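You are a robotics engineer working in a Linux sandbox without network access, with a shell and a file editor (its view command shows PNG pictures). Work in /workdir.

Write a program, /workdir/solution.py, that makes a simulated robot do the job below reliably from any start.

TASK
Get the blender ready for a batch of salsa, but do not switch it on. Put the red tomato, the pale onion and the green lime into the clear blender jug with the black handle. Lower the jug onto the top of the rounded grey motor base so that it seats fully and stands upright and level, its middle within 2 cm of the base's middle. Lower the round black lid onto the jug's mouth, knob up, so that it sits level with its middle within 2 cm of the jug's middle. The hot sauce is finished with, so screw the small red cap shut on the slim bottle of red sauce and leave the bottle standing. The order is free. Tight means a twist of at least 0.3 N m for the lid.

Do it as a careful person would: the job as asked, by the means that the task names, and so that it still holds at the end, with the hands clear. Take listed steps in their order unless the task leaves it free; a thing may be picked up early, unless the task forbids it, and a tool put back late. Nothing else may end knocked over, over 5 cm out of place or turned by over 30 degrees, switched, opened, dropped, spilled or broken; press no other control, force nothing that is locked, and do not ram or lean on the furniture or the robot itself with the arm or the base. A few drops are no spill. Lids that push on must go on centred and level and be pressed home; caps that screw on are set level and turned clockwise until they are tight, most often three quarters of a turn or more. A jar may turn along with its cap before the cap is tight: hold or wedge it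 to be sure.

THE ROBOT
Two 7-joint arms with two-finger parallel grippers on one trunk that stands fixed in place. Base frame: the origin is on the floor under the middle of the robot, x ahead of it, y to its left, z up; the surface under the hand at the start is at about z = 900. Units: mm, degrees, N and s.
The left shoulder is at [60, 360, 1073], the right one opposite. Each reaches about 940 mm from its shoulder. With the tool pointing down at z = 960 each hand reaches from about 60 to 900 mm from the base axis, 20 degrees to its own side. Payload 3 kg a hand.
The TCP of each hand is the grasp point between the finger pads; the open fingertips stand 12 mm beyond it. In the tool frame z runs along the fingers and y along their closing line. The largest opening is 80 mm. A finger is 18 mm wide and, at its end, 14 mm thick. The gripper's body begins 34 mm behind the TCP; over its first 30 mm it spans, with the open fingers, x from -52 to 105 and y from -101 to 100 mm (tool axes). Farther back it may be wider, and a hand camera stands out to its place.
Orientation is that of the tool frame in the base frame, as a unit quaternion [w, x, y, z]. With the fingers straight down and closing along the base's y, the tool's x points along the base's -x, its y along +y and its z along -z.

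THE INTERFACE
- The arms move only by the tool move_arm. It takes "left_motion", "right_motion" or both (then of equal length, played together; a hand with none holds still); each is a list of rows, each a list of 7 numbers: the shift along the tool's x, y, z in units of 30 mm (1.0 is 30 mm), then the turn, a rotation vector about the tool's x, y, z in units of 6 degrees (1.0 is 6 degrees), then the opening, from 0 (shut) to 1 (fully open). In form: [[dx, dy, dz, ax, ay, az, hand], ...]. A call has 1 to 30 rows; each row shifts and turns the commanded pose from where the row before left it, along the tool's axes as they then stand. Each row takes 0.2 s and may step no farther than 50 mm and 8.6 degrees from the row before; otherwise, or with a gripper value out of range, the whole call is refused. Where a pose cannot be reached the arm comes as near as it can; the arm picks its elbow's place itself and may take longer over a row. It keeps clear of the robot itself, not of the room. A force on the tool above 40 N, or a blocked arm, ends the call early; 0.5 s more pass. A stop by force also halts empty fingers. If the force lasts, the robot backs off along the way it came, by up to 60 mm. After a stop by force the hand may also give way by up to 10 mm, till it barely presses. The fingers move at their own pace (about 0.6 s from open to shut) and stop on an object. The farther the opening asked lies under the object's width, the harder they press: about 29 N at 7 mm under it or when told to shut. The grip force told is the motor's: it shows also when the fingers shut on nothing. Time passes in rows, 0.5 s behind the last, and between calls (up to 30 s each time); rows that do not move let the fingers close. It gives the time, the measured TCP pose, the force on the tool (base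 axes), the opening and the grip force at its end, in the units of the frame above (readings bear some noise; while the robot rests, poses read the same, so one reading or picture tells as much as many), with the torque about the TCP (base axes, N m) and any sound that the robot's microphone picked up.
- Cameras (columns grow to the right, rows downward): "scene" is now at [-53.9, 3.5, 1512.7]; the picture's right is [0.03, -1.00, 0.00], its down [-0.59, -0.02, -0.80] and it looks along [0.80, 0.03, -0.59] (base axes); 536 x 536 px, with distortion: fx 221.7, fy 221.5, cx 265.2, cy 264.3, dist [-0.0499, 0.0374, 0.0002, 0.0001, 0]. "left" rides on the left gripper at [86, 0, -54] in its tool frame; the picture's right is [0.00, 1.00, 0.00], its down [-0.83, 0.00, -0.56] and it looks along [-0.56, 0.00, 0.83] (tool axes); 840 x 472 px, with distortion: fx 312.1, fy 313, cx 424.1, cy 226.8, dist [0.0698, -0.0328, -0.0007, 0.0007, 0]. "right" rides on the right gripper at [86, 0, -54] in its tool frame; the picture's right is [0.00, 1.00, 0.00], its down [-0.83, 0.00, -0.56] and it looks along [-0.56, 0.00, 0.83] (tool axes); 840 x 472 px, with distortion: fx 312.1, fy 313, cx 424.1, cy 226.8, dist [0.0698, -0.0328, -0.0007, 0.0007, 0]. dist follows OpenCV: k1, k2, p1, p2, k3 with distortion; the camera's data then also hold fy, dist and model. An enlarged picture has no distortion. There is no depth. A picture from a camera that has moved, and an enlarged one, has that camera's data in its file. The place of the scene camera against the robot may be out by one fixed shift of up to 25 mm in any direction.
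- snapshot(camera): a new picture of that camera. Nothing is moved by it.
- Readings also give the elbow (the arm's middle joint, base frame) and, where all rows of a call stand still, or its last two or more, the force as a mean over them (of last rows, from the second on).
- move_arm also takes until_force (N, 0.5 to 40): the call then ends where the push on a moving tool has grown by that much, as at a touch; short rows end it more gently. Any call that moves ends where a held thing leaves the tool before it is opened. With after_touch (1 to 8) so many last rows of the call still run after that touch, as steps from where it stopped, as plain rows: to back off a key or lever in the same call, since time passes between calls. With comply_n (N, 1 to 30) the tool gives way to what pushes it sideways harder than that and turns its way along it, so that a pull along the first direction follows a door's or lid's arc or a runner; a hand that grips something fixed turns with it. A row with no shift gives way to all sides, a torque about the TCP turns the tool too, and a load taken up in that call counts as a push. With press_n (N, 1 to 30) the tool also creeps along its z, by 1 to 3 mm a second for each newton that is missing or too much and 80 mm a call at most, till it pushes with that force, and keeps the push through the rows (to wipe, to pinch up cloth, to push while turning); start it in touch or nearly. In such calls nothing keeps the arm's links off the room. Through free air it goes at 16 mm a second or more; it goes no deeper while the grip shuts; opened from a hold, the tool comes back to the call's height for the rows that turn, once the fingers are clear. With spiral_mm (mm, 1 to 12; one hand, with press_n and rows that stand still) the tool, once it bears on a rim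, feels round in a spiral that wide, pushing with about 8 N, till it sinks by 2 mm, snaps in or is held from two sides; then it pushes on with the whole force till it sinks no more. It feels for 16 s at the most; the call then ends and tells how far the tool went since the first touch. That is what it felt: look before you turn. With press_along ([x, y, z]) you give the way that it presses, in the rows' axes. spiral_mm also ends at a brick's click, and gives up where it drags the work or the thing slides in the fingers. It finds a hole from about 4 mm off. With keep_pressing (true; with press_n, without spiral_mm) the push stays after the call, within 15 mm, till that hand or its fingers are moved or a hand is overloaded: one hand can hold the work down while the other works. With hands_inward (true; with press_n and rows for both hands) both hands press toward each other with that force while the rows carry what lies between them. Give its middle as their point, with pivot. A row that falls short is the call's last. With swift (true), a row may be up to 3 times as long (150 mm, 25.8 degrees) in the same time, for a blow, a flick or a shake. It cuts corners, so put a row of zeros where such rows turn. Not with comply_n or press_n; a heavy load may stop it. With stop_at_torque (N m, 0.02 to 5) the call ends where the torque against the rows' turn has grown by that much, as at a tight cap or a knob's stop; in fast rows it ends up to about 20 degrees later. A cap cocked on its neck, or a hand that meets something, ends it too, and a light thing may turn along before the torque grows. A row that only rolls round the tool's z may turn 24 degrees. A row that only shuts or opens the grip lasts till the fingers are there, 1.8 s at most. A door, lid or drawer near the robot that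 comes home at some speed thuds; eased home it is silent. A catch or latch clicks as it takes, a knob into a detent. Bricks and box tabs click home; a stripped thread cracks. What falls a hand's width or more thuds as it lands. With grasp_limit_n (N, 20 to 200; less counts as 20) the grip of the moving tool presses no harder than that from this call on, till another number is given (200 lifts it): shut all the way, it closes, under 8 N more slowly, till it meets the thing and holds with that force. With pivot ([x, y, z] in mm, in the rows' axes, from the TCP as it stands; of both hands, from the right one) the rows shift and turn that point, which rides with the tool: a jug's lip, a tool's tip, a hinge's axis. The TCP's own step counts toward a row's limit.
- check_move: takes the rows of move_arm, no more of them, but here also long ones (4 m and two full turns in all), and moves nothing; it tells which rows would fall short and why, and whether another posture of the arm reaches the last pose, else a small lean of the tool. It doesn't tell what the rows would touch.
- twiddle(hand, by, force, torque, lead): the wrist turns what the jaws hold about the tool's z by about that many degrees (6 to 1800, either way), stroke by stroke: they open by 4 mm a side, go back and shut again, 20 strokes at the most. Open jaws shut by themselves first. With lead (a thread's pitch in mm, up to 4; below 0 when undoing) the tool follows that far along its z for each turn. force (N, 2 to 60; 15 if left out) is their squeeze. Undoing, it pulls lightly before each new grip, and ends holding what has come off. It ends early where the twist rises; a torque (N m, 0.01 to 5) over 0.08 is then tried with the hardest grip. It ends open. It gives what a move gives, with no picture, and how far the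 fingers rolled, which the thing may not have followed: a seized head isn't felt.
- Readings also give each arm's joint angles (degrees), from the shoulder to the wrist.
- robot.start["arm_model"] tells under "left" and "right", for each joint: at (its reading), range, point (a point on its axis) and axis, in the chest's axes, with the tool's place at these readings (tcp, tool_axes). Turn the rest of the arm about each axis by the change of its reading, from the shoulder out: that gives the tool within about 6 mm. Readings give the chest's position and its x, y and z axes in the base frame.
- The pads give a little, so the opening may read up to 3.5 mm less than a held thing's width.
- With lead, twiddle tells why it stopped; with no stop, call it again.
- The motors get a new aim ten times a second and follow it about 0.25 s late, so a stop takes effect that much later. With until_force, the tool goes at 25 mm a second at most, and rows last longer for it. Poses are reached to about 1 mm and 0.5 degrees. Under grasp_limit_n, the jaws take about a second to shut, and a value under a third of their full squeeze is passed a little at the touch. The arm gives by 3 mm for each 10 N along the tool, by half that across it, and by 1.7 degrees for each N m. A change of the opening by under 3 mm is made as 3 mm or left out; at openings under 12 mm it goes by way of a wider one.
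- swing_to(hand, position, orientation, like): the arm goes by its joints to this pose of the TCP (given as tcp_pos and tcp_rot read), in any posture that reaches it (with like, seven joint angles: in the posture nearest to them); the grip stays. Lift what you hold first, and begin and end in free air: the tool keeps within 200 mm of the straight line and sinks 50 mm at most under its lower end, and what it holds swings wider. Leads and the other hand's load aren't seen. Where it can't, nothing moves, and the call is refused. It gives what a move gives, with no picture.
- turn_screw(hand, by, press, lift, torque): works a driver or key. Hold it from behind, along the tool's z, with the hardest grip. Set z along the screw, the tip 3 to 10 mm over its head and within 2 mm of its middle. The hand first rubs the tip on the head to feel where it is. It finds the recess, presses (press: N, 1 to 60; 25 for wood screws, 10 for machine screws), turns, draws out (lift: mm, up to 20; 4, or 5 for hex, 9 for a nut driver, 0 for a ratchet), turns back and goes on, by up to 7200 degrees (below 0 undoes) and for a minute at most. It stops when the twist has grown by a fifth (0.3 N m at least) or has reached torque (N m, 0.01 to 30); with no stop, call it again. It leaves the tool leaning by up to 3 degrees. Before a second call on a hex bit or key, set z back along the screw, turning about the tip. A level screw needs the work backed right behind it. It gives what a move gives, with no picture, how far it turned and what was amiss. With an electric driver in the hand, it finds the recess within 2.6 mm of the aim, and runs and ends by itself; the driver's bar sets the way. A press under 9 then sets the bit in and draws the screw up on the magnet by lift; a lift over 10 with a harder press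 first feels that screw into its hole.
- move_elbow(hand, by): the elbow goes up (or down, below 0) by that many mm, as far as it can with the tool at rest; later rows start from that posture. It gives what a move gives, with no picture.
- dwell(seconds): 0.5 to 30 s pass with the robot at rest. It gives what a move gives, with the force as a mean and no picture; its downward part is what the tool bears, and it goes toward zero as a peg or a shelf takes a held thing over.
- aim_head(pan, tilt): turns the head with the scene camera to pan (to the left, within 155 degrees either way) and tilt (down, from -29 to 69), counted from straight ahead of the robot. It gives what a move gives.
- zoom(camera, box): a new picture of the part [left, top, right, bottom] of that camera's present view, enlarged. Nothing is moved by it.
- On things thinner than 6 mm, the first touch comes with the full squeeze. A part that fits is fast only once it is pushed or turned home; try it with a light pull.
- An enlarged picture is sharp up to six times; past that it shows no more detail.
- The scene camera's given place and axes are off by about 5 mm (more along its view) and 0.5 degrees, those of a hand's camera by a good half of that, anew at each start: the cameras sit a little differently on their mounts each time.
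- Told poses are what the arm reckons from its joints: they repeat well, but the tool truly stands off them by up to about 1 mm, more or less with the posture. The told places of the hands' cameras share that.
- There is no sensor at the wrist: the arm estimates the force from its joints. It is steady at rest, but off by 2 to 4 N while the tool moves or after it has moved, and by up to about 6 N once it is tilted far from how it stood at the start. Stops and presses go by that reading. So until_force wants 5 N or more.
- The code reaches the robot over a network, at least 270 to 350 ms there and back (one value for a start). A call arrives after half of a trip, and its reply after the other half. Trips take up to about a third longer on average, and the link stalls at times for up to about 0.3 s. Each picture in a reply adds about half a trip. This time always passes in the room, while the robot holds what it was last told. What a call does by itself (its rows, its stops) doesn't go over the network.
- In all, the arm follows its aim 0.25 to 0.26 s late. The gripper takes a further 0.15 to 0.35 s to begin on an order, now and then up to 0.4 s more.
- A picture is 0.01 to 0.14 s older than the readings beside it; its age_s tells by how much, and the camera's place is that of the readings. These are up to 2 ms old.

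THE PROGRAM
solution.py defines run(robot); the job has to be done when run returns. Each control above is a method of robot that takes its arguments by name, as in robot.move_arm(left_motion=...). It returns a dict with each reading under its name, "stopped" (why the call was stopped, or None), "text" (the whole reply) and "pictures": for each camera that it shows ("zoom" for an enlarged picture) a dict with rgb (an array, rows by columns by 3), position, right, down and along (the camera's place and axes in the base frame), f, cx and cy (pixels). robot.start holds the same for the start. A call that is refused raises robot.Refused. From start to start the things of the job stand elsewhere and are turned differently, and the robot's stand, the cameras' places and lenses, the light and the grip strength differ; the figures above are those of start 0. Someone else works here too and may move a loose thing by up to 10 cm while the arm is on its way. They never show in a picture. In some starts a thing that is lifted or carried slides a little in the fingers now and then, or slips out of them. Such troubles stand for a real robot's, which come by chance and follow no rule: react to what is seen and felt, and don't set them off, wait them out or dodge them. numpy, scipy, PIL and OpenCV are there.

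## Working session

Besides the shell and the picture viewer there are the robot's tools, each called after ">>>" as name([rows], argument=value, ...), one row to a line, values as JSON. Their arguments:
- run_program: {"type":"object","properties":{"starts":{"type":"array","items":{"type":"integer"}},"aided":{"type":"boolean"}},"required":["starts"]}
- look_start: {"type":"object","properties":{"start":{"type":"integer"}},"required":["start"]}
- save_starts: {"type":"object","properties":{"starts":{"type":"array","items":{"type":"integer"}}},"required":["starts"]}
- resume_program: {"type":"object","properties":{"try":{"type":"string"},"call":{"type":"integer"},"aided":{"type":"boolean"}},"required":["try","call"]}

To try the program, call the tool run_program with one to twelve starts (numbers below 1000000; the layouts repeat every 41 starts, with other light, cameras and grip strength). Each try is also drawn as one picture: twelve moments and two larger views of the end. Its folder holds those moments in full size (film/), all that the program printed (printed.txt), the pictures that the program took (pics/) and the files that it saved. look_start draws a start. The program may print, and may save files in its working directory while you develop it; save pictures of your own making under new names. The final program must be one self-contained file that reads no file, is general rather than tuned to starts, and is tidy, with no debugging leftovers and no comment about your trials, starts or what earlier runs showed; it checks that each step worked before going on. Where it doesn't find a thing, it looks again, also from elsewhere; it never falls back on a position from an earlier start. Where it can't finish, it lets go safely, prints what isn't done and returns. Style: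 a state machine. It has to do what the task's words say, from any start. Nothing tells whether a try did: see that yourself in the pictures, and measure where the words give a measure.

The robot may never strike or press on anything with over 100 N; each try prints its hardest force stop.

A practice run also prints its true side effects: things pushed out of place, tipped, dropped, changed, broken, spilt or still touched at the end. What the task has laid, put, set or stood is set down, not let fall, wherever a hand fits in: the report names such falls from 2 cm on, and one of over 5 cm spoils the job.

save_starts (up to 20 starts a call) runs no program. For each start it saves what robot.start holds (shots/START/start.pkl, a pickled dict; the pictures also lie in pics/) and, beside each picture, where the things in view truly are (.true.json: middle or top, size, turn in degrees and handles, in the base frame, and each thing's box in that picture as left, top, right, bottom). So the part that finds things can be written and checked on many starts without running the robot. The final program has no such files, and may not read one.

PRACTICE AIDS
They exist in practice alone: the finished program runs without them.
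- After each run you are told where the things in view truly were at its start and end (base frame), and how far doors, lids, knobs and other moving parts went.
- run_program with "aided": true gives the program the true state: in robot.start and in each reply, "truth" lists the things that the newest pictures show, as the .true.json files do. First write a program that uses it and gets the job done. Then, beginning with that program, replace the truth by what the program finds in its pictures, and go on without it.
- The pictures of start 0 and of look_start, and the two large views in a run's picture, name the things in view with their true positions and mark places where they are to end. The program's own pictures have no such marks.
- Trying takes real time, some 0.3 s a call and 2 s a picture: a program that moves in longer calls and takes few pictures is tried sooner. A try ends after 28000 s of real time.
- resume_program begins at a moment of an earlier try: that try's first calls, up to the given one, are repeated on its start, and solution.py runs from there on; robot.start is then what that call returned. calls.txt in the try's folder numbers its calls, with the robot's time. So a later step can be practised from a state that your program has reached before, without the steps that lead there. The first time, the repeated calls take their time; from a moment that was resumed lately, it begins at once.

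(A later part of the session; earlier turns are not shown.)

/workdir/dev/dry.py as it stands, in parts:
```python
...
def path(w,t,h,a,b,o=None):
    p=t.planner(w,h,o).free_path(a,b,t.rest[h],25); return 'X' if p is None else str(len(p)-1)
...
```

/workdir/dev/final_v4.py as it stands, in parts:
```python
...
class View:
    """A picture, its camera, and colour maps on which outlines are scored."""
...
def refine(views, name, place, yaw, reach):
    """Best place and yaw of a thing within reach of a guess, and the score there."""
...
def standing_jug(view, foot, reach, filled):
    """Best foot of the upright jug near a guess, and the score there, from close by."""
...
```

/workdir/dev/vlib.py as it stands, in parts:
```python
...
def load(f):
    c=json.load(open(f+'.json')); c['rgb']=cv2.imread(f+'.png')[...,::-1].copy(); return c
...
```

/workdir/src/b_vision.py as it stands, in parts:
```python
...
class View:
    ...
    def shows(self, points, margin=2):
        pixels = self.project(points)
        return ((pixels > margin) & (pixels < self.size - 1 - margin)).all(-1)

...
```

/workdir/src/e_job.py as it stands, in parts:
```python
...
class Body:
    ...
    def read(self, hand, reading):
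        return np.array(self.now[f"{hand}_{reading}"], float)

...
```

View /workdir/v/a.png

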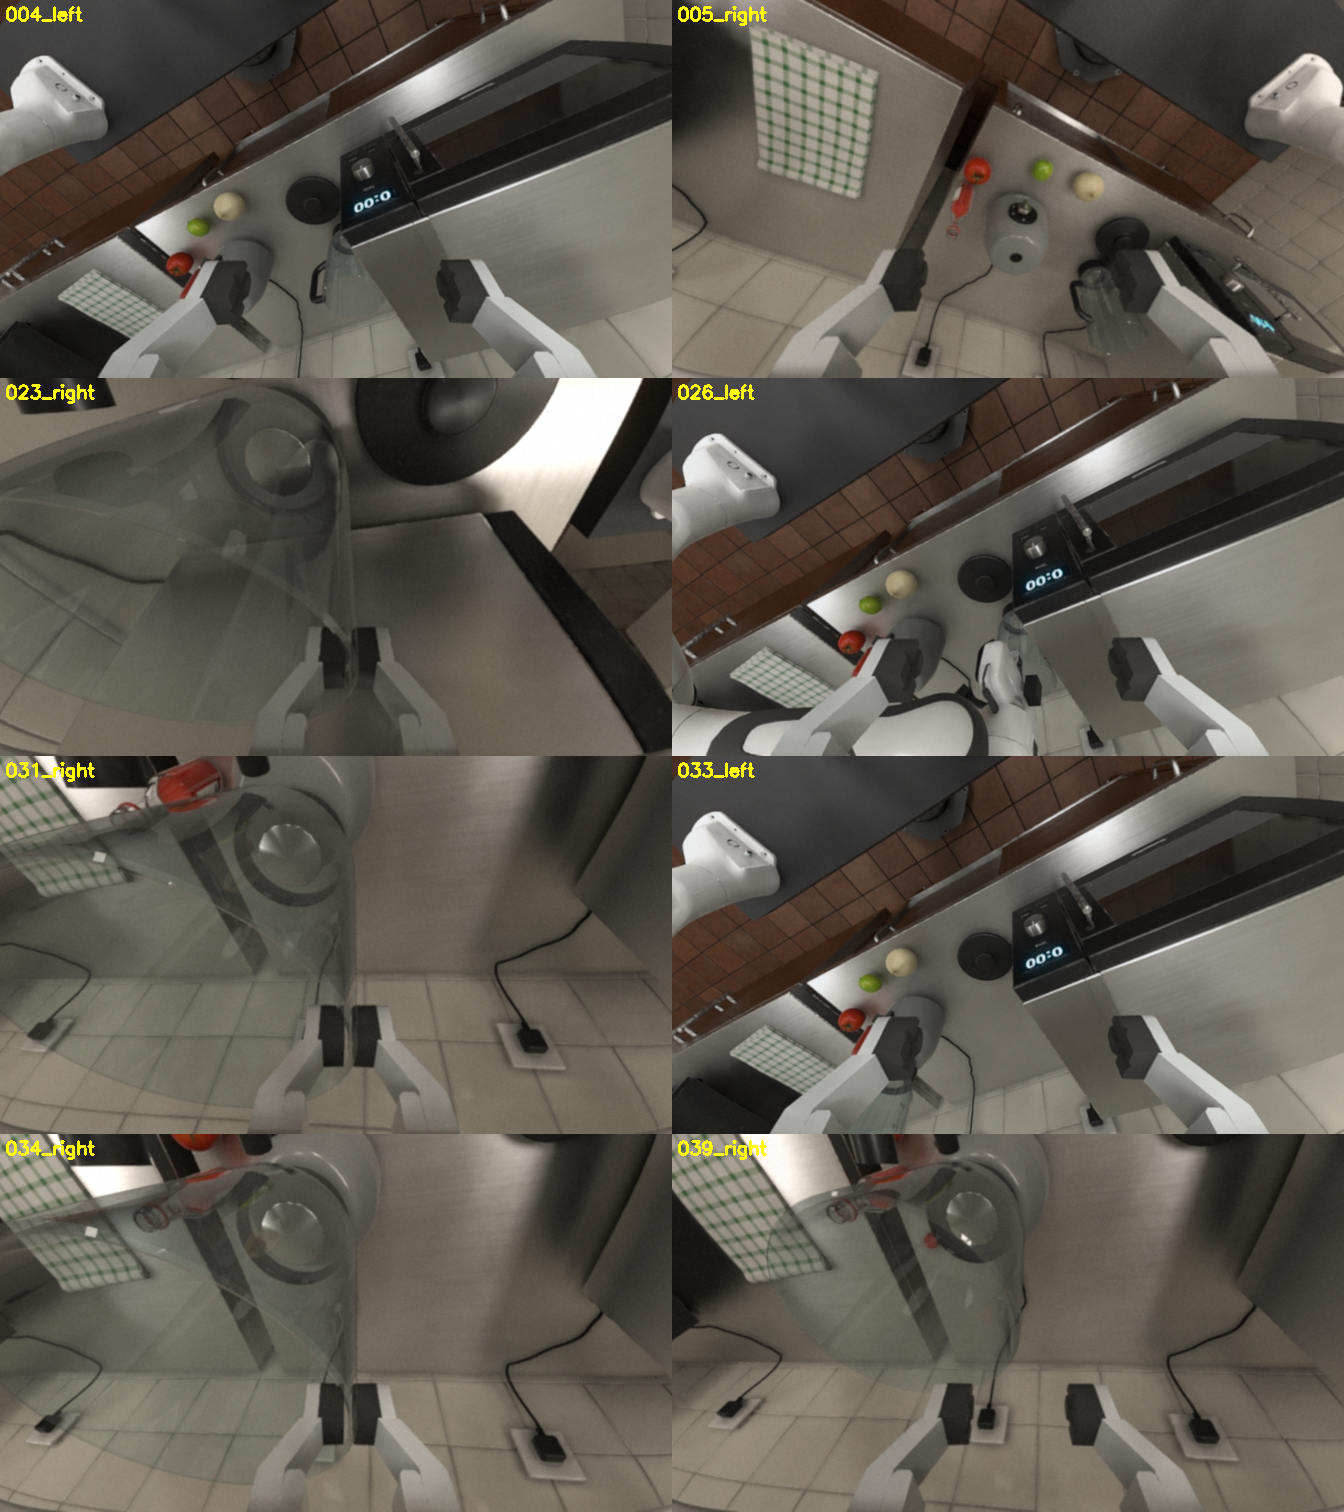

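```bash
cd /workdir; cat > dev/look43.py <<'E'
import sys,json,glob,numpy as np,cv2
sys.path.insert(0,'/workdir/dev')
import importlib.util
sp=importlib.util.spec_from_file_location('S','/workdir/dev/final_v4.py'); S=importlib.util.module_from_spec(sp); sp.loader.exec_module(S)
np.set_printoptions(precision=1,suppress=True)
def pic(f):
    j=json.load(open(f+'.json')); j['rgb']=cv2.imread(f+'.png')[...,::-1].copy(); return j
d='/workdir/runs/066_start3043/pics/'
print(json.load(open(d+'005_right.json')))
for n in ['000_left','000_right','004_left','005_right','008_right','026_left','033_left']:
    v=S.View(pic(d+n))
    print(n, v.origin, [ (p,round(float(s),2)) for p,y,s in [S.refine([v],'base',np.array([618,-157,900.]),0,10),S.refine([v],'base',np.array([644,-158,900.]),0,10)]])
for n in ['039_right','045_right','064_right','069_right']:
    v=S.View(pic(d+n))
    print(n, v.origin, [S.standing_jug(v,np.array([x,-157,1050.]),14,n!='039_right') for x in (618,644)])
E
python3 dev/look43.py; grep -n "def onto_base" -A22 src/d_plan.py; grep -n "BASE_TOP\|BASE_H" src/*.py | head
```

```text
{'position': [239.1, -368.4, 1462.4], 'right': [-0.4709, 0.8822, 0.0005], 'down': [0.7712, 0.4114, 0.4858], 'along': [0.4284, 0.2291, -0.8741], 'f': 312.1, 'cx': 424.1, 'cy': 226.8, 'fy': 313.0, 'dist': [0.0698, -0.0328, -0.0007, 0.0007, 0], 'model': 'radial', 'age_s': 0.018}
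000_left [ 445.7  172.9 1409.3] [(array([ 619.9, -154.2,  900. ]), 0.9), (array([ 631. , -150.4,  900. ]), 0.19)]
000_right [ 405.6 -259.5 1389.6] [(array([ 613. , -156.4,  900. ]), 0.89), (array([ 655.5, -149.3,  900. ]), 0.11)]
004_left [ 239.3  367.2 1459.6] [(array([ 609.9, -170. ,  900. ]), -0.01), (array([ 652.9, -152.6,  900. ]), 0.33)]
005_right [ 239.1 -368.4 1462.4] [(array([ 609.3, -159.4,  900. ]), 0.89), (array([ 651. , -158.7,  900. ]), 0.1)]
008_right [ 487.8 -183.3 1420.9] [(array([ 615. , -155.1,  900. ]), 0.88), (array([ 631. , -153.6,  900. ]), 0.07)]
026_left [ 239.6  367.3 1459.5] [(array([ 613.7, -170. ,  900. ]), -0.02), (array([ 652.3, -151.9,  900. ]), 0.32)]
033_left [ 239.6  367.3 1459.6] [(array([ 631., -144.,  900.]), 0.04), (array([ 657. , -146.3,  900. ]), 0.21)]
039_right [ 532.5  -68.2 1355. ] [(array([ 615.3, -154. , 1050. ]), np.float64(0.4592034902984071)), (array([ 629.1, -143.6, 1050. ]), np.float64(0.13372183810337446))]
045_right [ 237.5 -365.  1462.8] [(array([ 605. , -164.7, 1050. ]), np.float64(0.4132810486768561)), (array([ 645.1, -160.6, 1050. ]), np.float64(0.22393328700749626))]
064_right [ 593.7 -224.4 1365.6] [(array([ 610.6, -157.3, 1050. ]), np.float64(0.30030963844616654)), (array([ 638.7, -170.3, 1050. ]), np.float64(0.14616830620187676))]
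069_right [ 600.  -210.7 1399. ] [(array([ 613., -158., 1050.]), np.float64(0.45546848559356146)), (array([ 645.7, -168.3, 1050. ]), np.float64(0.16389435378423806))]
375:    def onto_base(self, world):
376-        """A plan to put the jug on the base; or first, to move a thing that the jug would shut in there."""
377-        top = world.place["base"] + BASE_HEIGHT * UP
378-        later = world.supposing("jug", top)
379-        for name in ("lid",) + FRUITS:
380-            if name in world.place and self.fetch_cost(later, name) > max(60, self.fetch_cost(world, name) + 25):
381-                spots, gap = world.free_spots(name, radius_of(name))
382-                spots = spread(spots, np.maximum(40 - gap, 0) - 0.1 * norm(flat(spots - top)), 6)
383-                costs = [self.fetch_cost(later.supposing(name, spot), name) for spot in spots]
384-                plan = self.to_best_spot(world, name, spots, np.where(np.array(costs) < 45, costs, np.inf))
385-                if plan is not None:
386-                    return plan
387-        return self.transfer(world, "jug", goal_at(top), "base")
388-
389-    def onto_jug(self, world):
390-        return self.transfer(world, "lid", goal_at(world.place["jug"] + JUG_HEIGHT * UP), "jug")
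391-
392-    def into_jug(self, world, name):
393-        lean, height = grid((0, 15, 30, 45, 55), (-14, -6, 2, 10, 18)).T
394-        foot = world.place["jug"] + (JUG_HEIGHT - 27 + height)[:, None] * UP
395-        return self.transfer(world, name, Batch(foot=foot, lean=lean, cost=0.8 * height + 0.1 * lean), "jug")
396-
397-    def screwing(self, world, tries=1):
src/c_model.py:5:JUG_HEIGHT, BASE_HEIGHT, LID_PLUG, NECK_HEIGHT, CAP_SEAT = 205, 150, 12, 183, 187
src/c_model.py:145:        other = self.supposing("jug", self.place["base"] + BASE_HEIGHT * UP)
src/d_plan.py:377:        top = world.place["base"] + BASE_HEIGHT * UP
```

```bash
cd /workdir; cat > dev/look43b.py <<'E'
exec(open('/workdir/dev/look43.py').read().split("print(json")[0])
F=sorted([f[:-4] for f in glob.glob(d+'*.png') if '/000_' not in f],key=lambda f:int(f.split('/')[-1].split('_')[0]))
L=[l.split() for l in open(d+'../calls.txt') if l[0].isdigit()]
Sn=[(int(l[0]),l[1]) for l in L if l[-1]=='snapshot']
for f,(c,t) in zip(F,Sn):
    if c<30 or 'left' in f: continue
    v=S.View(pic(f))
    if not v.shows(np.array([630,-157,1200.])): continue
    a,b=[S.standing_jug(v,np.array([x,-157,1050.]),10,True) for x in (614,642)]
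    l=S.refine([v],'lid',np.array([630,-157,1243.]),0,25)
    print(c,t,f.split('/')[-1],v.origin,a[0][:2],round(float(a[1]),2),b[0][:2],round(float(b[1]),2),'lid',l[0][:2],round(float(l[2]),2))
E
python3 dev/look43b.py | head -60
```

```text
31 88.8 039_right [ 532.5  -68.2 1355. ] [ 616.  -149.7] 0.33 [ 632.3 -165.6] 0.11 lid [ 604.7 -129.5] 0.12
36 95.8 045_right [ 237.5 -365.  1462.8] [ 605.  -164.7] 0.41 [ 645.1 -160.6] 0.22 lid [ 656.9 -154.7] 0.02
51 125.0 064_right [ 593.7 -224.4 1365.6] [ 610.6 -157.3] 0.3 [ 634.7 -162.3] 0.1 lid [ 623.1 -148.4] 0.16
55 131.7 069_right [ 600.  -210.7 1399. ] [ 613. -158.] 0.46 [ 648.3 -164. ] 0.16 lid [ 641.4 -144.3] 0.11
59 136.9 073_right [ 237.1 -365.4 1462.3] [ 605.3 -163.7] 0.47 [ 630.8 -165.6] 0.19 lid [ 658.5 -153.9] 0.04
73 166.9 090_right [ 553.2 -220.9 1340.8] [ 613.  -155.3] 0.26 [ 631.7 -157. ] 0.05 lid [ 653.6 -156.7] 0.17
77 173.6 095_right [ 553.  -220.  1376.5] [ 614.6 -159.2] 0.47 [ 636.  -149.6] 0.14 lid [ 605.6 -144.8] 0.15
82 181.1 101_right [ 237.4 -365.3 1462.3] [ 602.8 -164.7] 0.45 [ 639.4 -166.3] 0.15 lid [ 609.8 -189.6] 0.06
104 220.3 126_right [ 587.8 -242.8 1348. ] [ 611.6 -158. ] 0.29 [ 650.7 -152.6] 0.1 lid [ 606.1 -155.3] 0.18
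108 226.8 130_right [ 586.5 -242.8 1384.7] [ 611.3 -160.3] 0.42 [ 651.  -164.4] 0.16 lid [ 642.7 -151.6] 0.13
112 232.1 135_right [ 237.3 -364.8 1461.6] [ 602.8 -164.3] 0.55 [ 643.3 -166.7] 0.22 lid [ 655.8 -155.8] 0.03
129 265.5 154_right [ 685.5 -138.4 1391.4] [ 624. -166.] 0.19 [ 636.  -159.4] 0.04 lid [ 618.1 -178.1] 0.24
134 274.5 160_right [ 673.8 -142.3 1415.8] [ 607.3 -163. ] 0.35 [ 652.3 -167.9] 0.14 lid [ 614.1 -161.6] 0.44
139 282.6 165_right [ 236.9 -365.8 1462.3] [ 615.  -159.9] 0.57 [ 645.6 -148.4] 0.23 lid [ 606.4 -163.2] 0.65
165 329.1 194_right [ 236.9 -366.  1462.5] [ 614.3 -158.3] 0.54 [ 630.8 -162.3] 0.27 lid [ 607. -163.] 0.64
179 356.3 209_right [ 557.4 -404.2 1288.3] [ 615.4 -147.9] 0.42 [ 632.  -146.4] 0.42 lid [ 611.3 -176. ] 0.46
240 444.7 274_right [ 237.4 -365.  1462.7] [ 615.  -156.3] 0.52 [ 631.7 -150. ] 0.23 lid [ 607.6 -162.4] 0.64
276 545.2 313_right [ 238.2 -365.5 1462.3] [ 621.3 -164.4] 0.34 [ 644.7 -156.3] 0.71 lid [ 636.5 -160.9] 0.62
303 589.3 342_right [ 237.4 -365.6 1463.1] [ 624.9 -167.6] 0.42 [ 644.3 -156.8] 0.71 lid [ 636.2 -160.7] 0.63
```

```bash
cd /workdir; sed -n 236,280p runs/066_start3043/calls.txt | cut -c1-200 | paste - - -; python3 - <<'E'
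import cv2,numpy as np,glob,json
d='runs/066_start3043/'
F=sorted([f for f in glob.glob(d+'pics/*.png') if '/000_' not in f],key=lambda f:int(f.split('/')[-1].split('_')[0]))
L=[l.split() for l in open(d+'calls.txt') if l[0].isdigit()]
Sn=[(int(l[0]),l[1]) for l in L if l[-1]=='snapshot']
ims=[]
for f,(c,t) in zip(F,Sn):
    if 239<=c<=277:
        im=cv2.resize(cv2.imread(f),None,fx=.5,fy=.5); cv2.putText(im,f"{c} {t} {f.split('/')[-1]}",(5,20),0,.5,(0,255,255),1); ims.append(im)
while len(ims)%3: ims.append(ims[0]*0)
cv2.imwrite('v/a.png',np.vstack([np.hstack(ims[i:i+3]) for i in range(0,len(ims),3)]))
E
```

```text
236 440.0 s swing_to	237 442.2 s swing_to	238 443.9 s move_arm
239 444.2 s snapshot	240 444.7 s snapshot	241 450.9 s swing_to
242 453.2 s swing_to	243 455.2 s swing_to	244 457.1 s swing_to
245 459.0 s swing_to	246 460.9 s swing_to	247 462.7 s swing_to
248 464.4 s move_arm	249 464.7 s snapshot	250 468.2 s move_arm
251 468.6 s snapshot	252 470.9 s move_arm	253 471.2 s snapshot
254 473.7 s move_arm	255 476.7 s swing_to	256 478.4 s move_arm
257 478.7 s snapshot	258 481.1 s move_arm	259 481.5 s snapshot
260 483.3 s move_arm	261 483.6 s snapshot	262 485.9 s move_arm
263 520.5 s twiddle	264 521.9 s move_arm	265 523.8 s move_arm
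266 524.1 s snapshot	267 527.3 s swing_to	268 529.0 s move_arm
269 531.6 s move_arm	270 533.2 s move_arm	271 538.2 s swing_to
272 540.5 s swing_to	273 542.7 s swing_to	274 544.2 s move_arm
275 544.5 s snapshot	276 545.2 s snapshot	277 549.1 s swing_to
278 550.7 s swing_to	279 553.1 s swing_to	280 554.8 s move_arm
```

View /workdir/v/a.png

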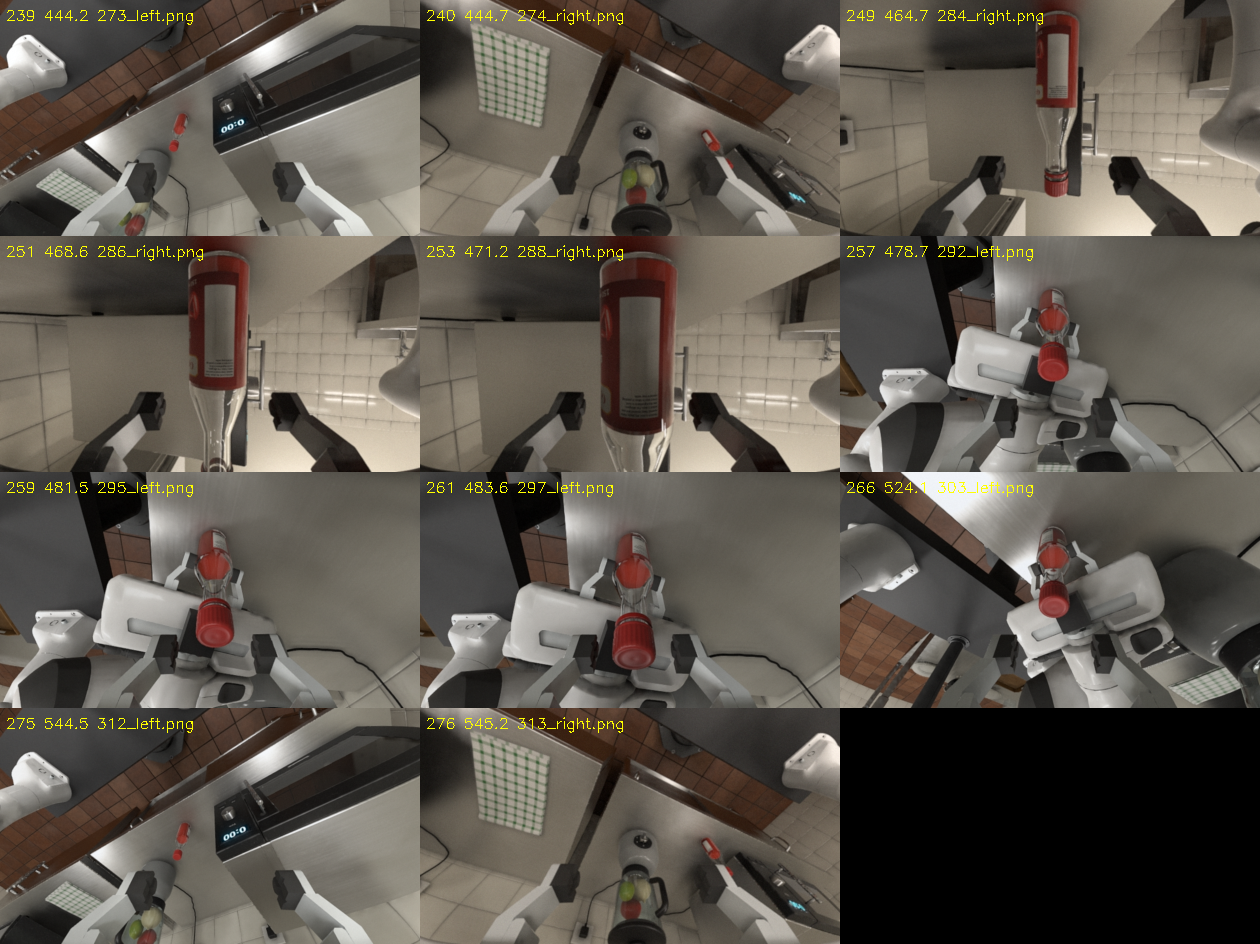

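View /workdir/runs/066_start3043/film/10_481s.png

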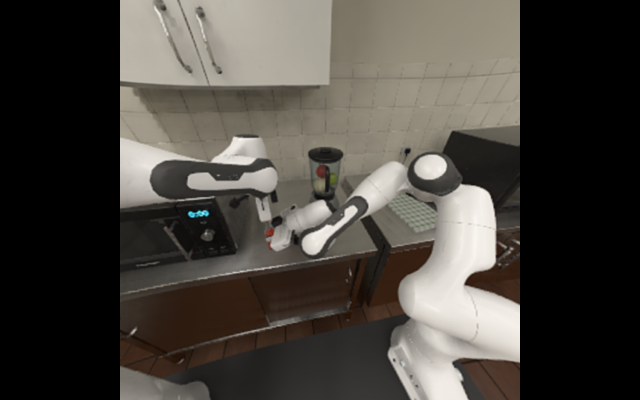

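```bash
cd /workdir; cat dev/debug_tail.py; cat runs/066_start3041/printed.txt; cat runs/066_start3041/calls.txt | head -60 | paste - - - -
```

```text
# ======== practice-only logging
import json, time, os
np.set_printoptions(precision=1, suppress=True, linewidth=220)
_N={'tomato':'tomato','onion':'onion','lime':'lime','lid':'blender lid','jug':'blender jug','base':'blender','bottle':'hot sauce bottle','cap':'lid','cap top':'lid','cap lying':'lid','cap on':'hot sauce bottle','bottle side':'hot sauce bottle','neck':'hot sauce bottle'}
_log=open('log.txt','w'); _T={}; _n=[0]; _shots={}; _clock=[0]
def L(*a): print(f'{_n[0]:3d} {_clock[0]:6.1f}',*a,file=_log,flush=True)
def _tp(n):
    t=_T.get(_N[n])
    if t is None: return None
    p=np.array(t['centre'],float)
    if n=='jug': p=p-25*heading(t['yaw'])
    p[2]=t['foot_top_z'][0]; return p
_call=Body.call
def _c(self,control,**a):
    _n[0]+=1
    try: r=_call(self,control,**a)
    except Trouble as e: L('REFUSED',e); raise
    _clock[0]=self.now['clock']
    if control=='snapshot':
        _T.clear()
        for t in self.now.get('truth') or []: _T[t['name']]=t
        h=a['camera']; _shots[_n[0]]=dict(hand=h,shift=list(map(float,self.shift[h])),cast=list(map(float,self.cast[h])),truth=dict(_T),pos=self.now[h+'_tcp_pos'],rot=self.now[h+'_tcp_rot'],opening=self.now[h+'_opening'])
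        json.dump(_shots,open('shots.json','w'))
    else:
        h=a.get('hand') or ('left' if 'left_motion' in a else 'right')
        L('   ',control,h,self.read(h,'tcp_pos'),'op',self.read(h,'opening'),'gf',self.read(h,'grip_force'),'F',self.read(h,'ft_force'),'q',self.posture(h).round().astype(int),('dq %.0f'%np.abs(self.posture(h)-a['like']).max()) if 'like' in a else '',(r or '')[:110], {k:v for k,v in self.now.items() if k in('fingers rolled','strokes')} or '',[l for l in self.now['text'].split('\n') if not l.startswith(('left','right','clock','chest','head','stopped'))] or '')
    return r
Body.call=_c
_refine=refine; _quiet=[0]
def refine(views,name,place,yaw,reach):
    r=_refine(views,name,place,yaw,reach)
    if not _quiet[0]:
        t=_tp(name); L('  SEE',name,'%.2f'%r[2],'at',r[0],'moved',r[0]-place,'err',None if t is None else r[0]-t,'tilt',_T.get(_N[name],{}).get('tilt'))
    else: _sc.append('%s %.2f'%(name,r[2]) if reach==10 else '')
    return r
_sc=[]
_sl=slide_in_fingers
def slide_in_fingers(view,name,foot):
    r=_sl(view,name,foot); t=_tp(name); L('  SEE slide',name,'%.2f'%r[1],'drop',r[0],'belief err',None if t is None else foot-t,'tilt',_T.get(_N[name],{}).get('tilt')); return r
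_lc=lie_of_cap
def lie_of_cap(view,place,mouth,reach):
    r=_lc(view,place,mouth,reach); L('  SEE lie',mouth,'->',r[1]); return r
_sj=standing_jug
def standing_jug(view,foot,reach,filled):
    r=_sj(view,foot,reach,filled); t=_tp('jug'); L('  SEE jug rim','F' if filled else 'E','%.2f'%r[1],'at',r[0],'moved',r[0]-foot,'err',None if t is None else r[0]-t,'tilt',_T.get(_N['jug'],{}).get('tilt')); return r
_hj=hanging_jug
def hanging_jug(view,middle,drop,last):
    r=_hj(view,middle,drop,last); t=_T.get(_N['jug'],{}); R=Rotation.from_rotvec(np.cross(UP,r[1])).as_matrix(); L('  SEE jug hanging','%.2f'%r[2],'at',r[0],'lean %.1f'%np.degrees(np.arccos(r[1][2])),'middle err',None if not t else r[0]+R@(102.5*UP+25*heading(t['yaw']))-t['centre'],'tilt',t.get('tilt')); return r
_fj=fruit_in_jug
def fruit_in_jug(view,name,foot):
    r=_fj(view,name,foot); L('  SEE in jug',name,'%.2f'%r); return r
_ft=Job.find_things
def _f(self,views,names):
    _quiet[0]=1; _ft(self,views,names); _quiet[0]=0
    L('  FOUND',' '.join(f'{n}{(self.world.place[n]-_tp(n)).round().astype(int)}' if _tp(n) is not None else f'{n}@{self.world.place[n].round().astype(int)}' for n in self.world.place),'lost',self.lost); L('  CONF',' '.join(x for x in _sc if x)); _sc.clear()
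Job.find_things=_f
_search=search
def search(views,name,tiles,allowed):
    r=_search(views,name,tiles,allowed); t=_tp(name); L('  SEARCH',name,len(views),'%.2f'%r[2],r[0],'true',t); return r
def _wrap(name):
    f=getattr(Job,name)
    def g(self):
        t0=time.process_time(); L(name.upper())
        try: r=f(self)
        except Trouble as e: L('TROUBLE',name,e); raise
        if name=='orient': L('room',self.world.origin,self.world.turn,self.body.shift)
        if name=='choose' and r=='reach':
            p=self.plan; L('PLAN',self.steps[0],p.name,'->',p.goal,p.hand,'cost %.0f'%p.cost,'lean',p.get('lean'),'place',p.place,'end',p.get('end'),'cpu %.0f'%(time.process_time()-t0))
        return r
    setattr(Job,name,g)
for _s in 'orient survey choose reach grasp carry lower seat release screw recover give_up report'.split(): _wrap(_s)
carry: the jug is not in the hand
reach: the jug is not where it was expected
Not done: the jug is not on the motor base; the onion is not in the jug; the lime is not in the jug; the tomato is not in the jug; the lid is not on the jug.
1 7.3 s swing_to	2 9.4 s swing_to	3 9.8 s snapshot	4 10.4 s snapshot
5 43.4 s swing_to	6 45.5 s swing_to	7 47.9 s move_arm	8 48.3 s snapshot
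9 52.0 s move_arm	10 52.4 s snapshot	11 54.9 s move_arm	12 55.3 s snapshot
13 57.3 s move_arm	14 58.8 s move_arm	15 59.1 s snapshot	16 62.1 s move_arm
17 62.5 s snapshot	18 64.4 s move_arm	19 64.7 s snapshot	20 66.4 s move_arm
21 66.7 s snapshot	22 67.2 s snapshot	23 70.3 s move_arm	24 72.0 s move_arm
25 74.3 s move_arm	26 74.7 s snapshot	27 77.5 s swing_to	28 79.3 s move_arm
29 79.6 s snapshot	30 80.2 s snapshot	31 84.9 s swing_to	32 87.1 s swing_to
33 88.7 s move_arm	34 89.1 s snapshot	35 92.8 s move_arm	36 93.2 s snapshot
37 95.6 s move_arm	38 96.0 s snapshot	39 98.9 s move_arm	40 100.4 s move_arm
41 100.8 s snapshot	42 104.1 s move_arm	43 104.4 s snapshot	44 106.0 s move_arm
45 106.4 s snapshot	46 107.0 s snapshot	47 108.7 s move_arm	48 112.6 s move_arm
49 114.3 s move_arm	50 116.4 s move_arm	51 116.8 s snapshot	52 120.4 s swing_to
53 122.1 s move_arm	54 122.4 s snapshot	55 123.0 s snapshot	56 127.0 s swing_to
57 129.2 s swing_to	58 131.2 s swing_to	59 133.2 s swing_to	60 134.7 s move_arm
```

View /workdir/runs/066_start3041/film.png

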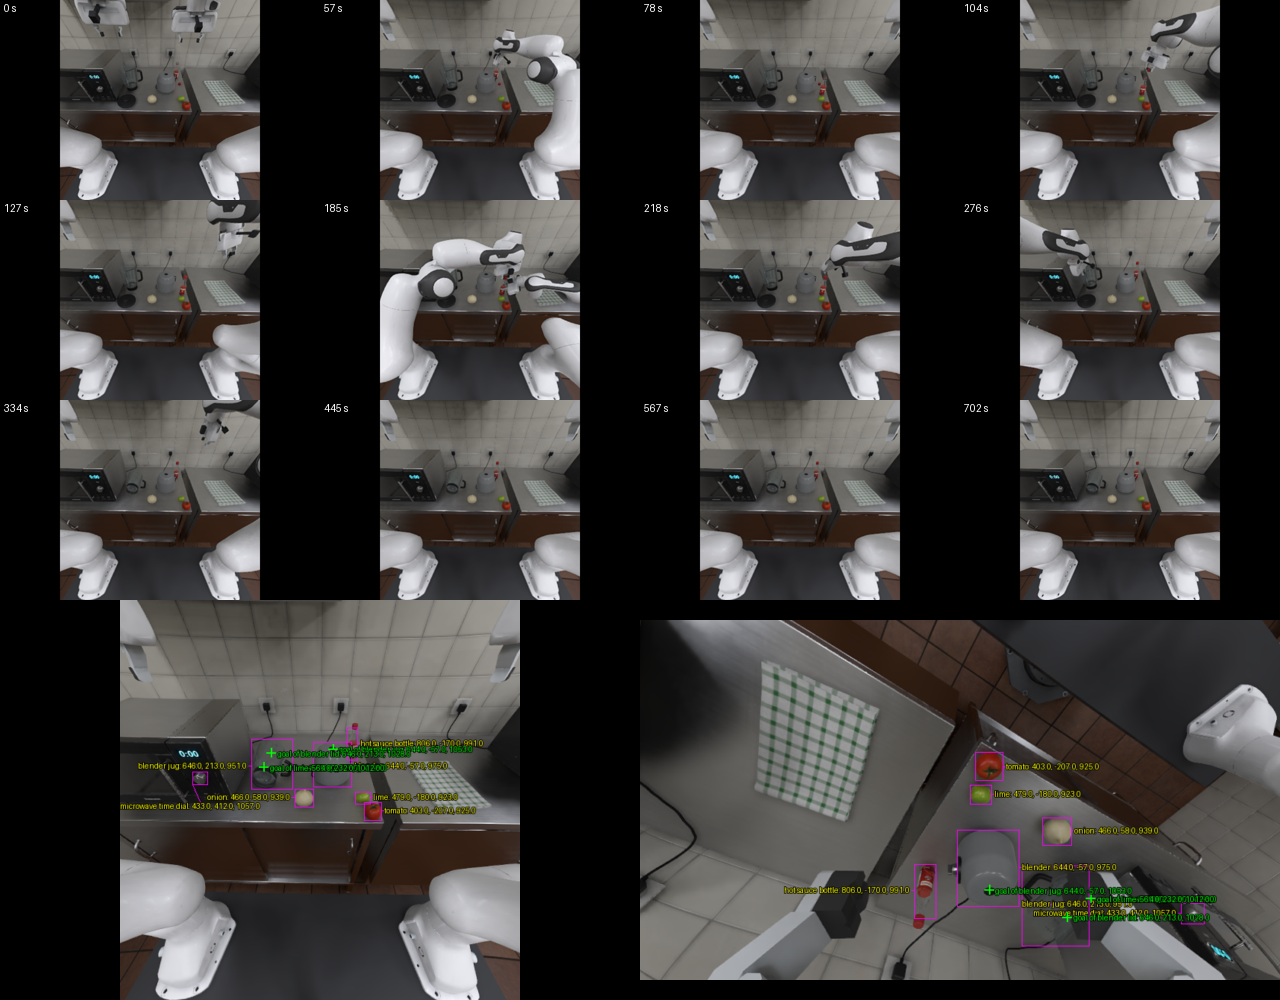

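```bash
cd /workdir; sed -n 104,140p runs/066_start3041/calls.txt | cut -c1-200 | paste - - - -; cat > dev/strip.py <<'E'
import cv2,numpy as np,glob,sys
d='/workdir/runs/'+sys.argv[1]+'/'; a,b=int(sys.argv[2]),int(sys.argv[3]); k=float(sys.argv[4]) if len(sys.argv)>4 else .5
F=sorted([f for f in glob.glob(d+'pics/*.png') if '/000_' not in f],key=lambda f:int(f.split('/')[-1].split('_')[0]))
L=[l.split() for l in open(d+'calls.txt') if l[0].isdigit()]
Sn=[(int(l[0]),l[1]) for l in L if l[-1]=='snapshot']
ims=[]
for f,(c,t) in zip(F,Sn):
    if a<=c<=b:
        im=cv2.resize(cv2.imread(f),None,fx=k,fy=k); cv2.putText(im,f"{c} {t} {f.split('/')[-1]}",(5,20),0,.5,(0,255,255),1); ims.append(im)
n=3 if k<=.55 else 2
while len(ims)%n: ims.append(ims[0]*0)
cv2.imwrite('/workdir/v/a.png',np.vstack([np.hstack(ims[i:i+n]) for i in range(0,len(ims),n)]))
E
python3 dev/strip.py 066_start3041 112 140
```

```text
104 231.8 s snapshot	105 234.1 s move_arm	106 234.4 s snapshot	107 237.6 s move_arm
108 238.1 s snapshot	109 238.6 s snapshot	110 241.4 s move_arm	111 243.2 s move_arm
112 245.5 s move_arm	113 245.9 s snapshot	114 248.2 s swing_to	115 250.2 s swing_to
116 251.8 s move_arm	117 252.2 s snapshot	118 252.7 s snapshot	119 261.6 s swing_to
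120 263.4 s move_arm	121 263.8 s snapshot	122 267.6 s move_arm	123 268.0 s snapshot
124 270.5 s move_arm	125 270.8 s snapshot	126 272.9 s move_arm	127 274.3 s move_arm
128 274.6 s snapshot	129 276.3 s move_arm	130 276.7 s snapshot	131 278.8 s move_arm
132 280.1 s move_arm	133 281.7 s move_arm	134 282.8 s move_arm	135 286.4 s swing_to
136 288.5 s move_arm	137 288.9 s snapshot	138 289.5 s snapshot	139 295.1 s swing_to
140 295.5 s snapshot			
```

View /workdir/v/a.png

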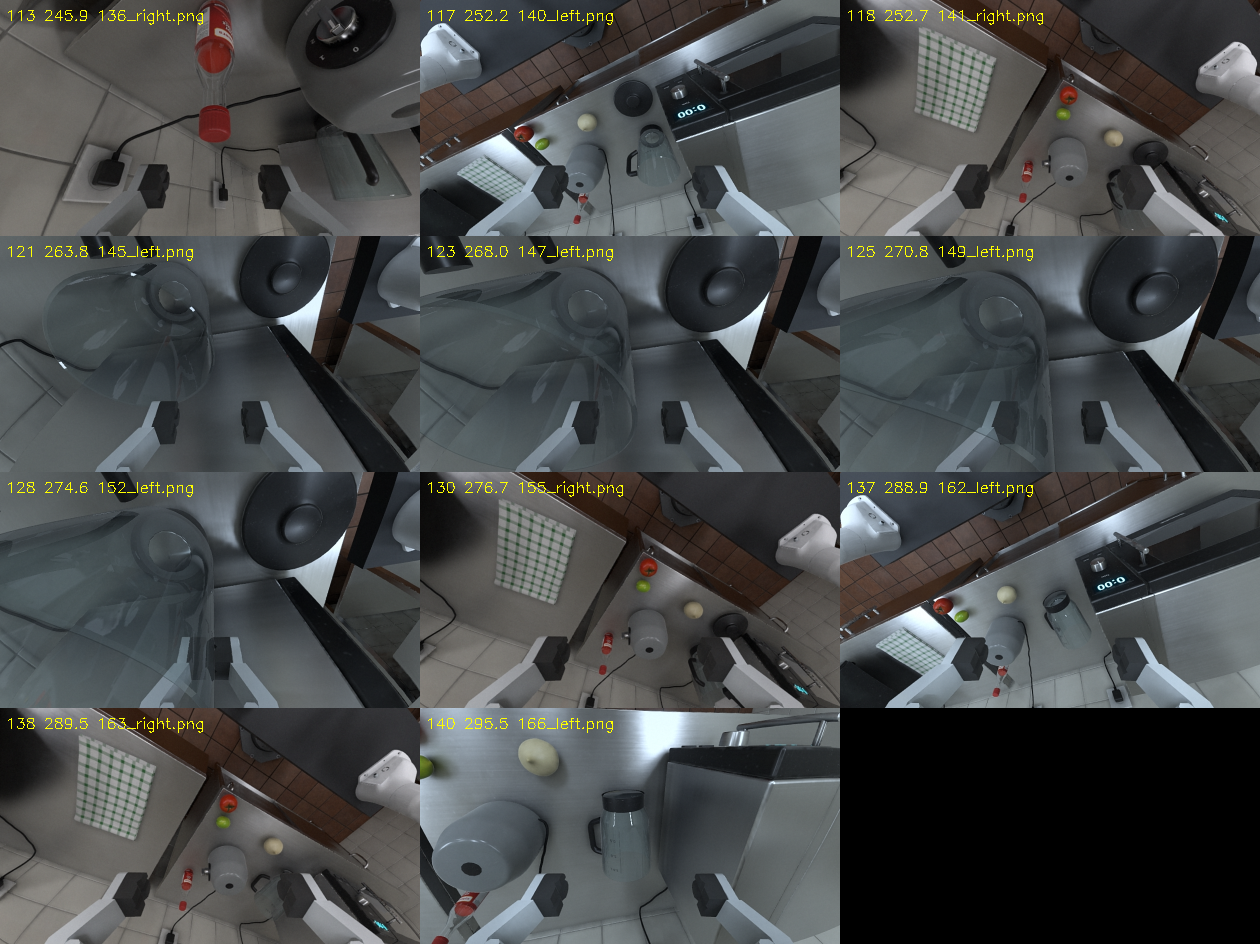

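```bash
cd /workdir; sed -n 1,198p src/c_model.py
```

```text
# ---------------------------------------------------------------- the arms and the room

JUG_HEIGHT, BASE_HEIGHT, LID_PLUG, NECK_HEIGHT, CAP_SEAT = 205, 150, 12, 183, 187


def hand_balls(opening):
    """Balls (x, y, z, radius) in the tool frame that fill the gripper, its camera and the flange."""
    balls = [(-41, 0, -57, 14), (-41, 0, -71, 14), (91, 0, -66, 27), (60, 0, -82, 14),
             (0, 0, -128, 46), (0, 0, -160, 46)]
    for side in (-1, 1):
        balls += [(0, side * (opening / 2 + y), z, r) for y, z, r in ((7, 3.5, 9), (12, -11, 10), (14, -26, 11))]
        balls += [(0, side * 70, -126, 30)]
    balls += [(x, y, -44, 10) for x in (-10, 10) for y in np.linspace(-92, 92, 12)]
    balls += [(0, y, z, r) for z, r in ((-62, 24), (-88, 27)) for y in np.linspace(r - 102, 102 - r, 6)]
    return np.array(balls, float)


class Arm:
    """Kinematics of one arm, for many postures at once."""

    def __init__(self, start, hand):
        model, chest = start["arm_model"][hand], np.array(start["chest axes"], float)
        self.rest = np.array(model["at"], float)
        self.low, self.high = np.array(model["range"], float).T
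        self.point = start["chest position"] + np.array(model["point"]) @ chest
        self.axis = unit(np.array(model["axis"]) @ chest)
        self.tcp = start["chest position"] + np.array(model["tcp"]) @ chest
        self.tool = Rotation.from_matrix((np.array(model["tool_axes"]) @ chest).T).as_matrix()
        self.shoulder = self.point[0]
        p, a, flange = self.point, self.axis, self.tcp - 207 * self.tool[:, 2]
        forearm, inner = a[4] * np.sign((p[3] - p[4]) @ a[4]), -a[5] * np.sign(p[0, 1])
        balls = [(2, p[0] + t * (p[2] - p[0]), 72) for t in (0.3, 0.65, 1)]
        balls += [(3, p[3] + s * a[3], 70) for s in (-40, 40)]
        balls += [(4, p[4] + s * forearm, 66) for s in (310, 230, 160)]
        balls += [(4, p[4] + s * forearm + t * inner, r) for s, r in ((85, 56), (0, 60)) for t in (0, 68)]
        balls += [(5, flange, 54), (5, flange - 42 * self.tool[:, 2], 50), (5, (flange + p[4]) / 2, 58)]
        self.link, self.ball, self.radius = (np.array(column) for column in zip(*balls))

    def frames(self, q):
        rot, shift = np.eye(3), np.zeros(3)
        rots, shifts = [], []
        for j in range(7):
            turn = spin(self.axis[j], q[:, j] - self.rest[j])
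            shift = shift + apply(rot, self.point[j] - turn @ self.point[j])
            rot = rot @ turn
            rots.append(rot)
            shifts.append(shift)
        return np.stack(rots, 1), np.stack(shifts, 1)

    def pose(self, q):
        rot, shift = self.frames(q)
        return rot[:, 6] @ self.tcp + shift[:, 6], rot[:, 6] @ self.tool

    def link_balls(self, q):
        rot, shift = self.frames(q)
        return apply(rot[:, self.link], self.ball) + shift[:, self.link]

    def follow(self, q, place, axes, rounds, free_roll=False):
        """Least joint motion towards the poses; gives the postures and how far they miss."""
        for _ in range(rounds):
            rot, shift = self.frames(q)
            tcp, axis = rot[:, 6] @ self.tcp + shift[:, 6], apply(rot, self.axis)
            lever = tcp[:, None] - apply(rot, self.point) - shift
            jac = np.concatenate([np.cross(axis, lever) / 300, axis], 2)
            miss = np.hstack([(place - tcp) / 300, rotvec(axes @ (rot[:, 6] @ self.tool).swapaxes(1, 2))])
            step = (jac @ np.linalg.solve(jac.swapaxes(1, 2) @ jac + 3e-4 * np.eye(6), miss[..., None]))[..., 0]
            q = q + np.degrees(step) * np.minimum(1, 0.5 / (np.abs(step).max(1, keepdims=True) + 1e-9))
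            if free_roll:
                middle = (self.low[6] + self.high[6]) / 2
                q[:, 6] = middle + wrap(q[:, 6] - middle)
            q = np.clip(q, self.low, self.high)
        return q, 300 * norm(miss)

    def postures(self, place, axes, rng):
        """One posture for each pose, found from a random elbow-up one."""
        q = rng.normal((0, 20, 0, 90, 0, 70, 0), (0, 15, 30, 15, 45, 20, 0), (len(place), 7))
        q[:, 0] = self.axis[0, 2] * bearing(place - self.shoulder) - 0.8 * q[:, 2]
        roll = rotvec(self.pose(q)[1].swapaxes(1, 2) @ axes)[:, 2]
        q[:, 6] += np.degrees(roll) * np.sign(self.axis[6] @ self.tool[:, 2])
        return self.follow(q, place, axes, 22, free_roll=True)

    def slack(self, q):
        """Degrees left to the nearest joint limit, or to the stretched elbow."""
        return np.minimum(np.minimum(q - self.low, self.high - q).min(1), q[:, 3] - 27)


# Furniture as boxes in the room's frame: microwave, its dial, its handle, wall, wall cupboard, its handles, oven.
BOXES = np.array([((72, 602, 0), (465, 1102, 1192)), ((56, 625, 0), (78, 700, 1090)),
                  ((22, 722, 0), (78, 772, 1180)), ((645, -2000, 0), (900, 2000, 2500)),
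                  ((372, 140, 1492), (900, 1060, 2500)), ((350, 500, 1540), (400, 630, 2500)),
                  ((0, -1500, 0), (900, -640, 1285))], np.float32)

# Each thing as upright rings about its foot: (offset along its yaw, inner and outer radius, bottom, top).
RINGS = {
    "tomato": [(0, 0, 33, 0, 54)], "lime": [(0, 0, 28, 0, 46)], "onion": [(0, 0, 37, 0, 58), (0, 0, 15, 0, 78)],
    "lid": [(0, 0, 74, 0, 24), (0, 0, 26, 0, 39)], "cap": [(0, 0, 14, 0, 18)],
    "bottle": [(0, 0, 24, 0, 115), (0, 0, 15, 0, 188)],
    "base": [(0, 0, 85, 0, 115), (0, 0, 73, 0, 150)], "dial": [(0, 0, 104, 65, 105)],
    "jug": [(0, 0, 63, 0, 110), (0, 64, 68.5, 60, 205)],
    "handle": [(106, 0, 11, 80, 188), (85, 0, 11, 168, 188), (85, 0, 11, 65, 100)],
}
OWNERS = {"handle": "jug", "dial": "base"}


def circle_of_balls(count, offset, height, radius):
    return [(*(offset * heading(a))[:2], height, radius) for a in np.arange(count) * 360 / count]


# Each thing as balls about its foot, for when it is carried.
LOADS = {
    "tomato": [(0, 0, 27, 33)], "lime": [(0, 0, 25, 28)], "onion": [(0, 0, 35, 38)], "cap": [(0, 0, 12, 14)],
    "lid": circle_of_balls(16, 63, 11, 11) + circle_of_balls(6, 30, 14, 14),
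    "bottle": circle_of_balls(5, 14, 10, 10) + [(0, 0, h, 25) for h in (35, 65, 95, 125)],
    "jug": circle_of_balls(10, 40, 12, 12) + circle_of_balls(8, 38, 52, 25)
           + [(0, 0, h, 68) for h in (100, 135, 170)] + [(106, 0, h, 13) for h in (90, 115, 140, 175)],
}


class World:
    """Where the room and the things are believed to be."""

    def __init__(self):
        self.origin, self.turn = np.zeros(3), 0.0
        self.place, self.yaw, self.cap_mouth = {}, {}, -UP

    def to_room(self, points):
        return (points - self.origin) @ spin(UP, self.turn)

    def from_room(self, points):
        return points @ spin(UP, -self.turn) + self.origin

    def on_counter(self, points, margin=0):
        x, y = np.moveaxis(self.to_room(points)[..., :2], -1, 0)
        beside = (y < 606 - margin) | (x < 76 - margin)
        return (x > margin) & (x < 680 - margin) & (y > margin) & (y < 800) & beside

    def supposing(self, name, place):
        other = copy.deepcopy(self)
        other.place[name] = place
        return other

    def with_blender_ready(self):
        other = self.supposing("jug", self.place["base"] + BASE_HEIGHT * UP)
        other.place = {name: place for name, place in other.place.items() if name not in FRUITS}
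        other.place["lid"], other.yaw["lid"] = other.place["jug"] + (JUG_HEIGHT - LID_PLUG) * UP, 0
        other.yaw["jug"] = bearing(other.place["base"] - other.place["bottle"])
        return other

    def rings(self, skip=()):
        """The things and the post of the head as rings: x, y, inner and outer radius, bottom, top, least gap.

        The base's dial may face any way, so its ring is only to be avoided where that can be done."""
        rings = [(-54, 0, 0, 90, 0, 1600, -np.inf)]
        for name, parts in RINGS.items():
            owner = OWNERS.get(name, name)
            if owner in self.place and name not in skip:
                foot, ahead = self.place[owner], heading(self.yaw[owner])
                rings += [(*(foot + d * ahead)[:2], r0, r1, foot[2] + h0, foot[2] + h1, 4 if name == "dial" else -np.inf)
                          for d, r0, r1, h0, h1 in parts]
        return rings

    def free_spots(self, name, radius):
        """Places on the counter with room for a thing, and the gap around it at each."""
        room = grid(np.arange(radius + 25, 340, 20), np.arange(radius + 25, 590 - radius, 20), [COUNTER])
        if "base" in self.place:
            x, y, _ = self.to_room(self.place["base"])
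            room = room[(room[:, 0] < x) | (np.abs(room[:, 1] - y) > radius + 100)]  # off the base's cord
        spots = self.from_room(room)
        gap = np.full(len(spots), 150.0)
        for x, y, _, outer, *_ in self.rings(held(name)):
            gap = np.minimum(gap, norm(spots[:, :2] - (x, y)) - outer - radius)
        return spots[gap > 12], gap[gap > 12]

    def clearance(self, centres, radii, rings, others=None):
        """Least gap, for each row of balls, to the room, the rings and other balls; 60 counts as far."""
        points = centres.reshape(-1, 3).astype(np.float32)
        radius = np.broadcast_to(radii, centres.shape[:2]).ravel().astype(np.float32)
        gap = np.minimum(4 * (points[:, 2] - radius - COUNTER), 60)
        room = self.to_room(points).astype(np.float32).T
        x, y, z = np.ascontiguousarray(points.T)
        reach = radius + 60
        for low, high in BOXES:
            out = [np.maximum(np.maximum(low[i] - room[i], room[i] - high[i]), 0) for i in range(3)]
            gap = np.minimum(gap, np.sqrt(out[0] ** 2 + out[1] ** 2 + out[2] ** 2) - radius)
        for cx, cy, r0, r1, z0, z1, least in rings:
            near = np.flatnonzero((z - reach < z1) & (np.abs(y - cy) < reach + r1))
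            rho = np.hypot(x[near] - cx, y[near] - cy)
            out = np.hypot(np.maximum(np.maximum(r0 - rho, rho - r1), 0),
                           np.maximum(np.maximum(z0 - z[near], z[near] - z1), 0))
            gap[near] = np.minimum(gap[near], np.maximum(out - radius[near], least))
        if others is not None:
            low, high = others[:, :3].min(0) - 130, others[:, :3].max(0) + 130
            near = np.flatnonzero(((points > low - radius[:, None]) & (points < high + radius[:, None])).all(1))
            for ball in others.astype(np.float32):
                gap[near] = np.minimum(gap[near], norm(points[near] - ball[:3]) - ball[3] - radius[near])
        return gap.reshape(centres.shape[:2]).min(1)
```

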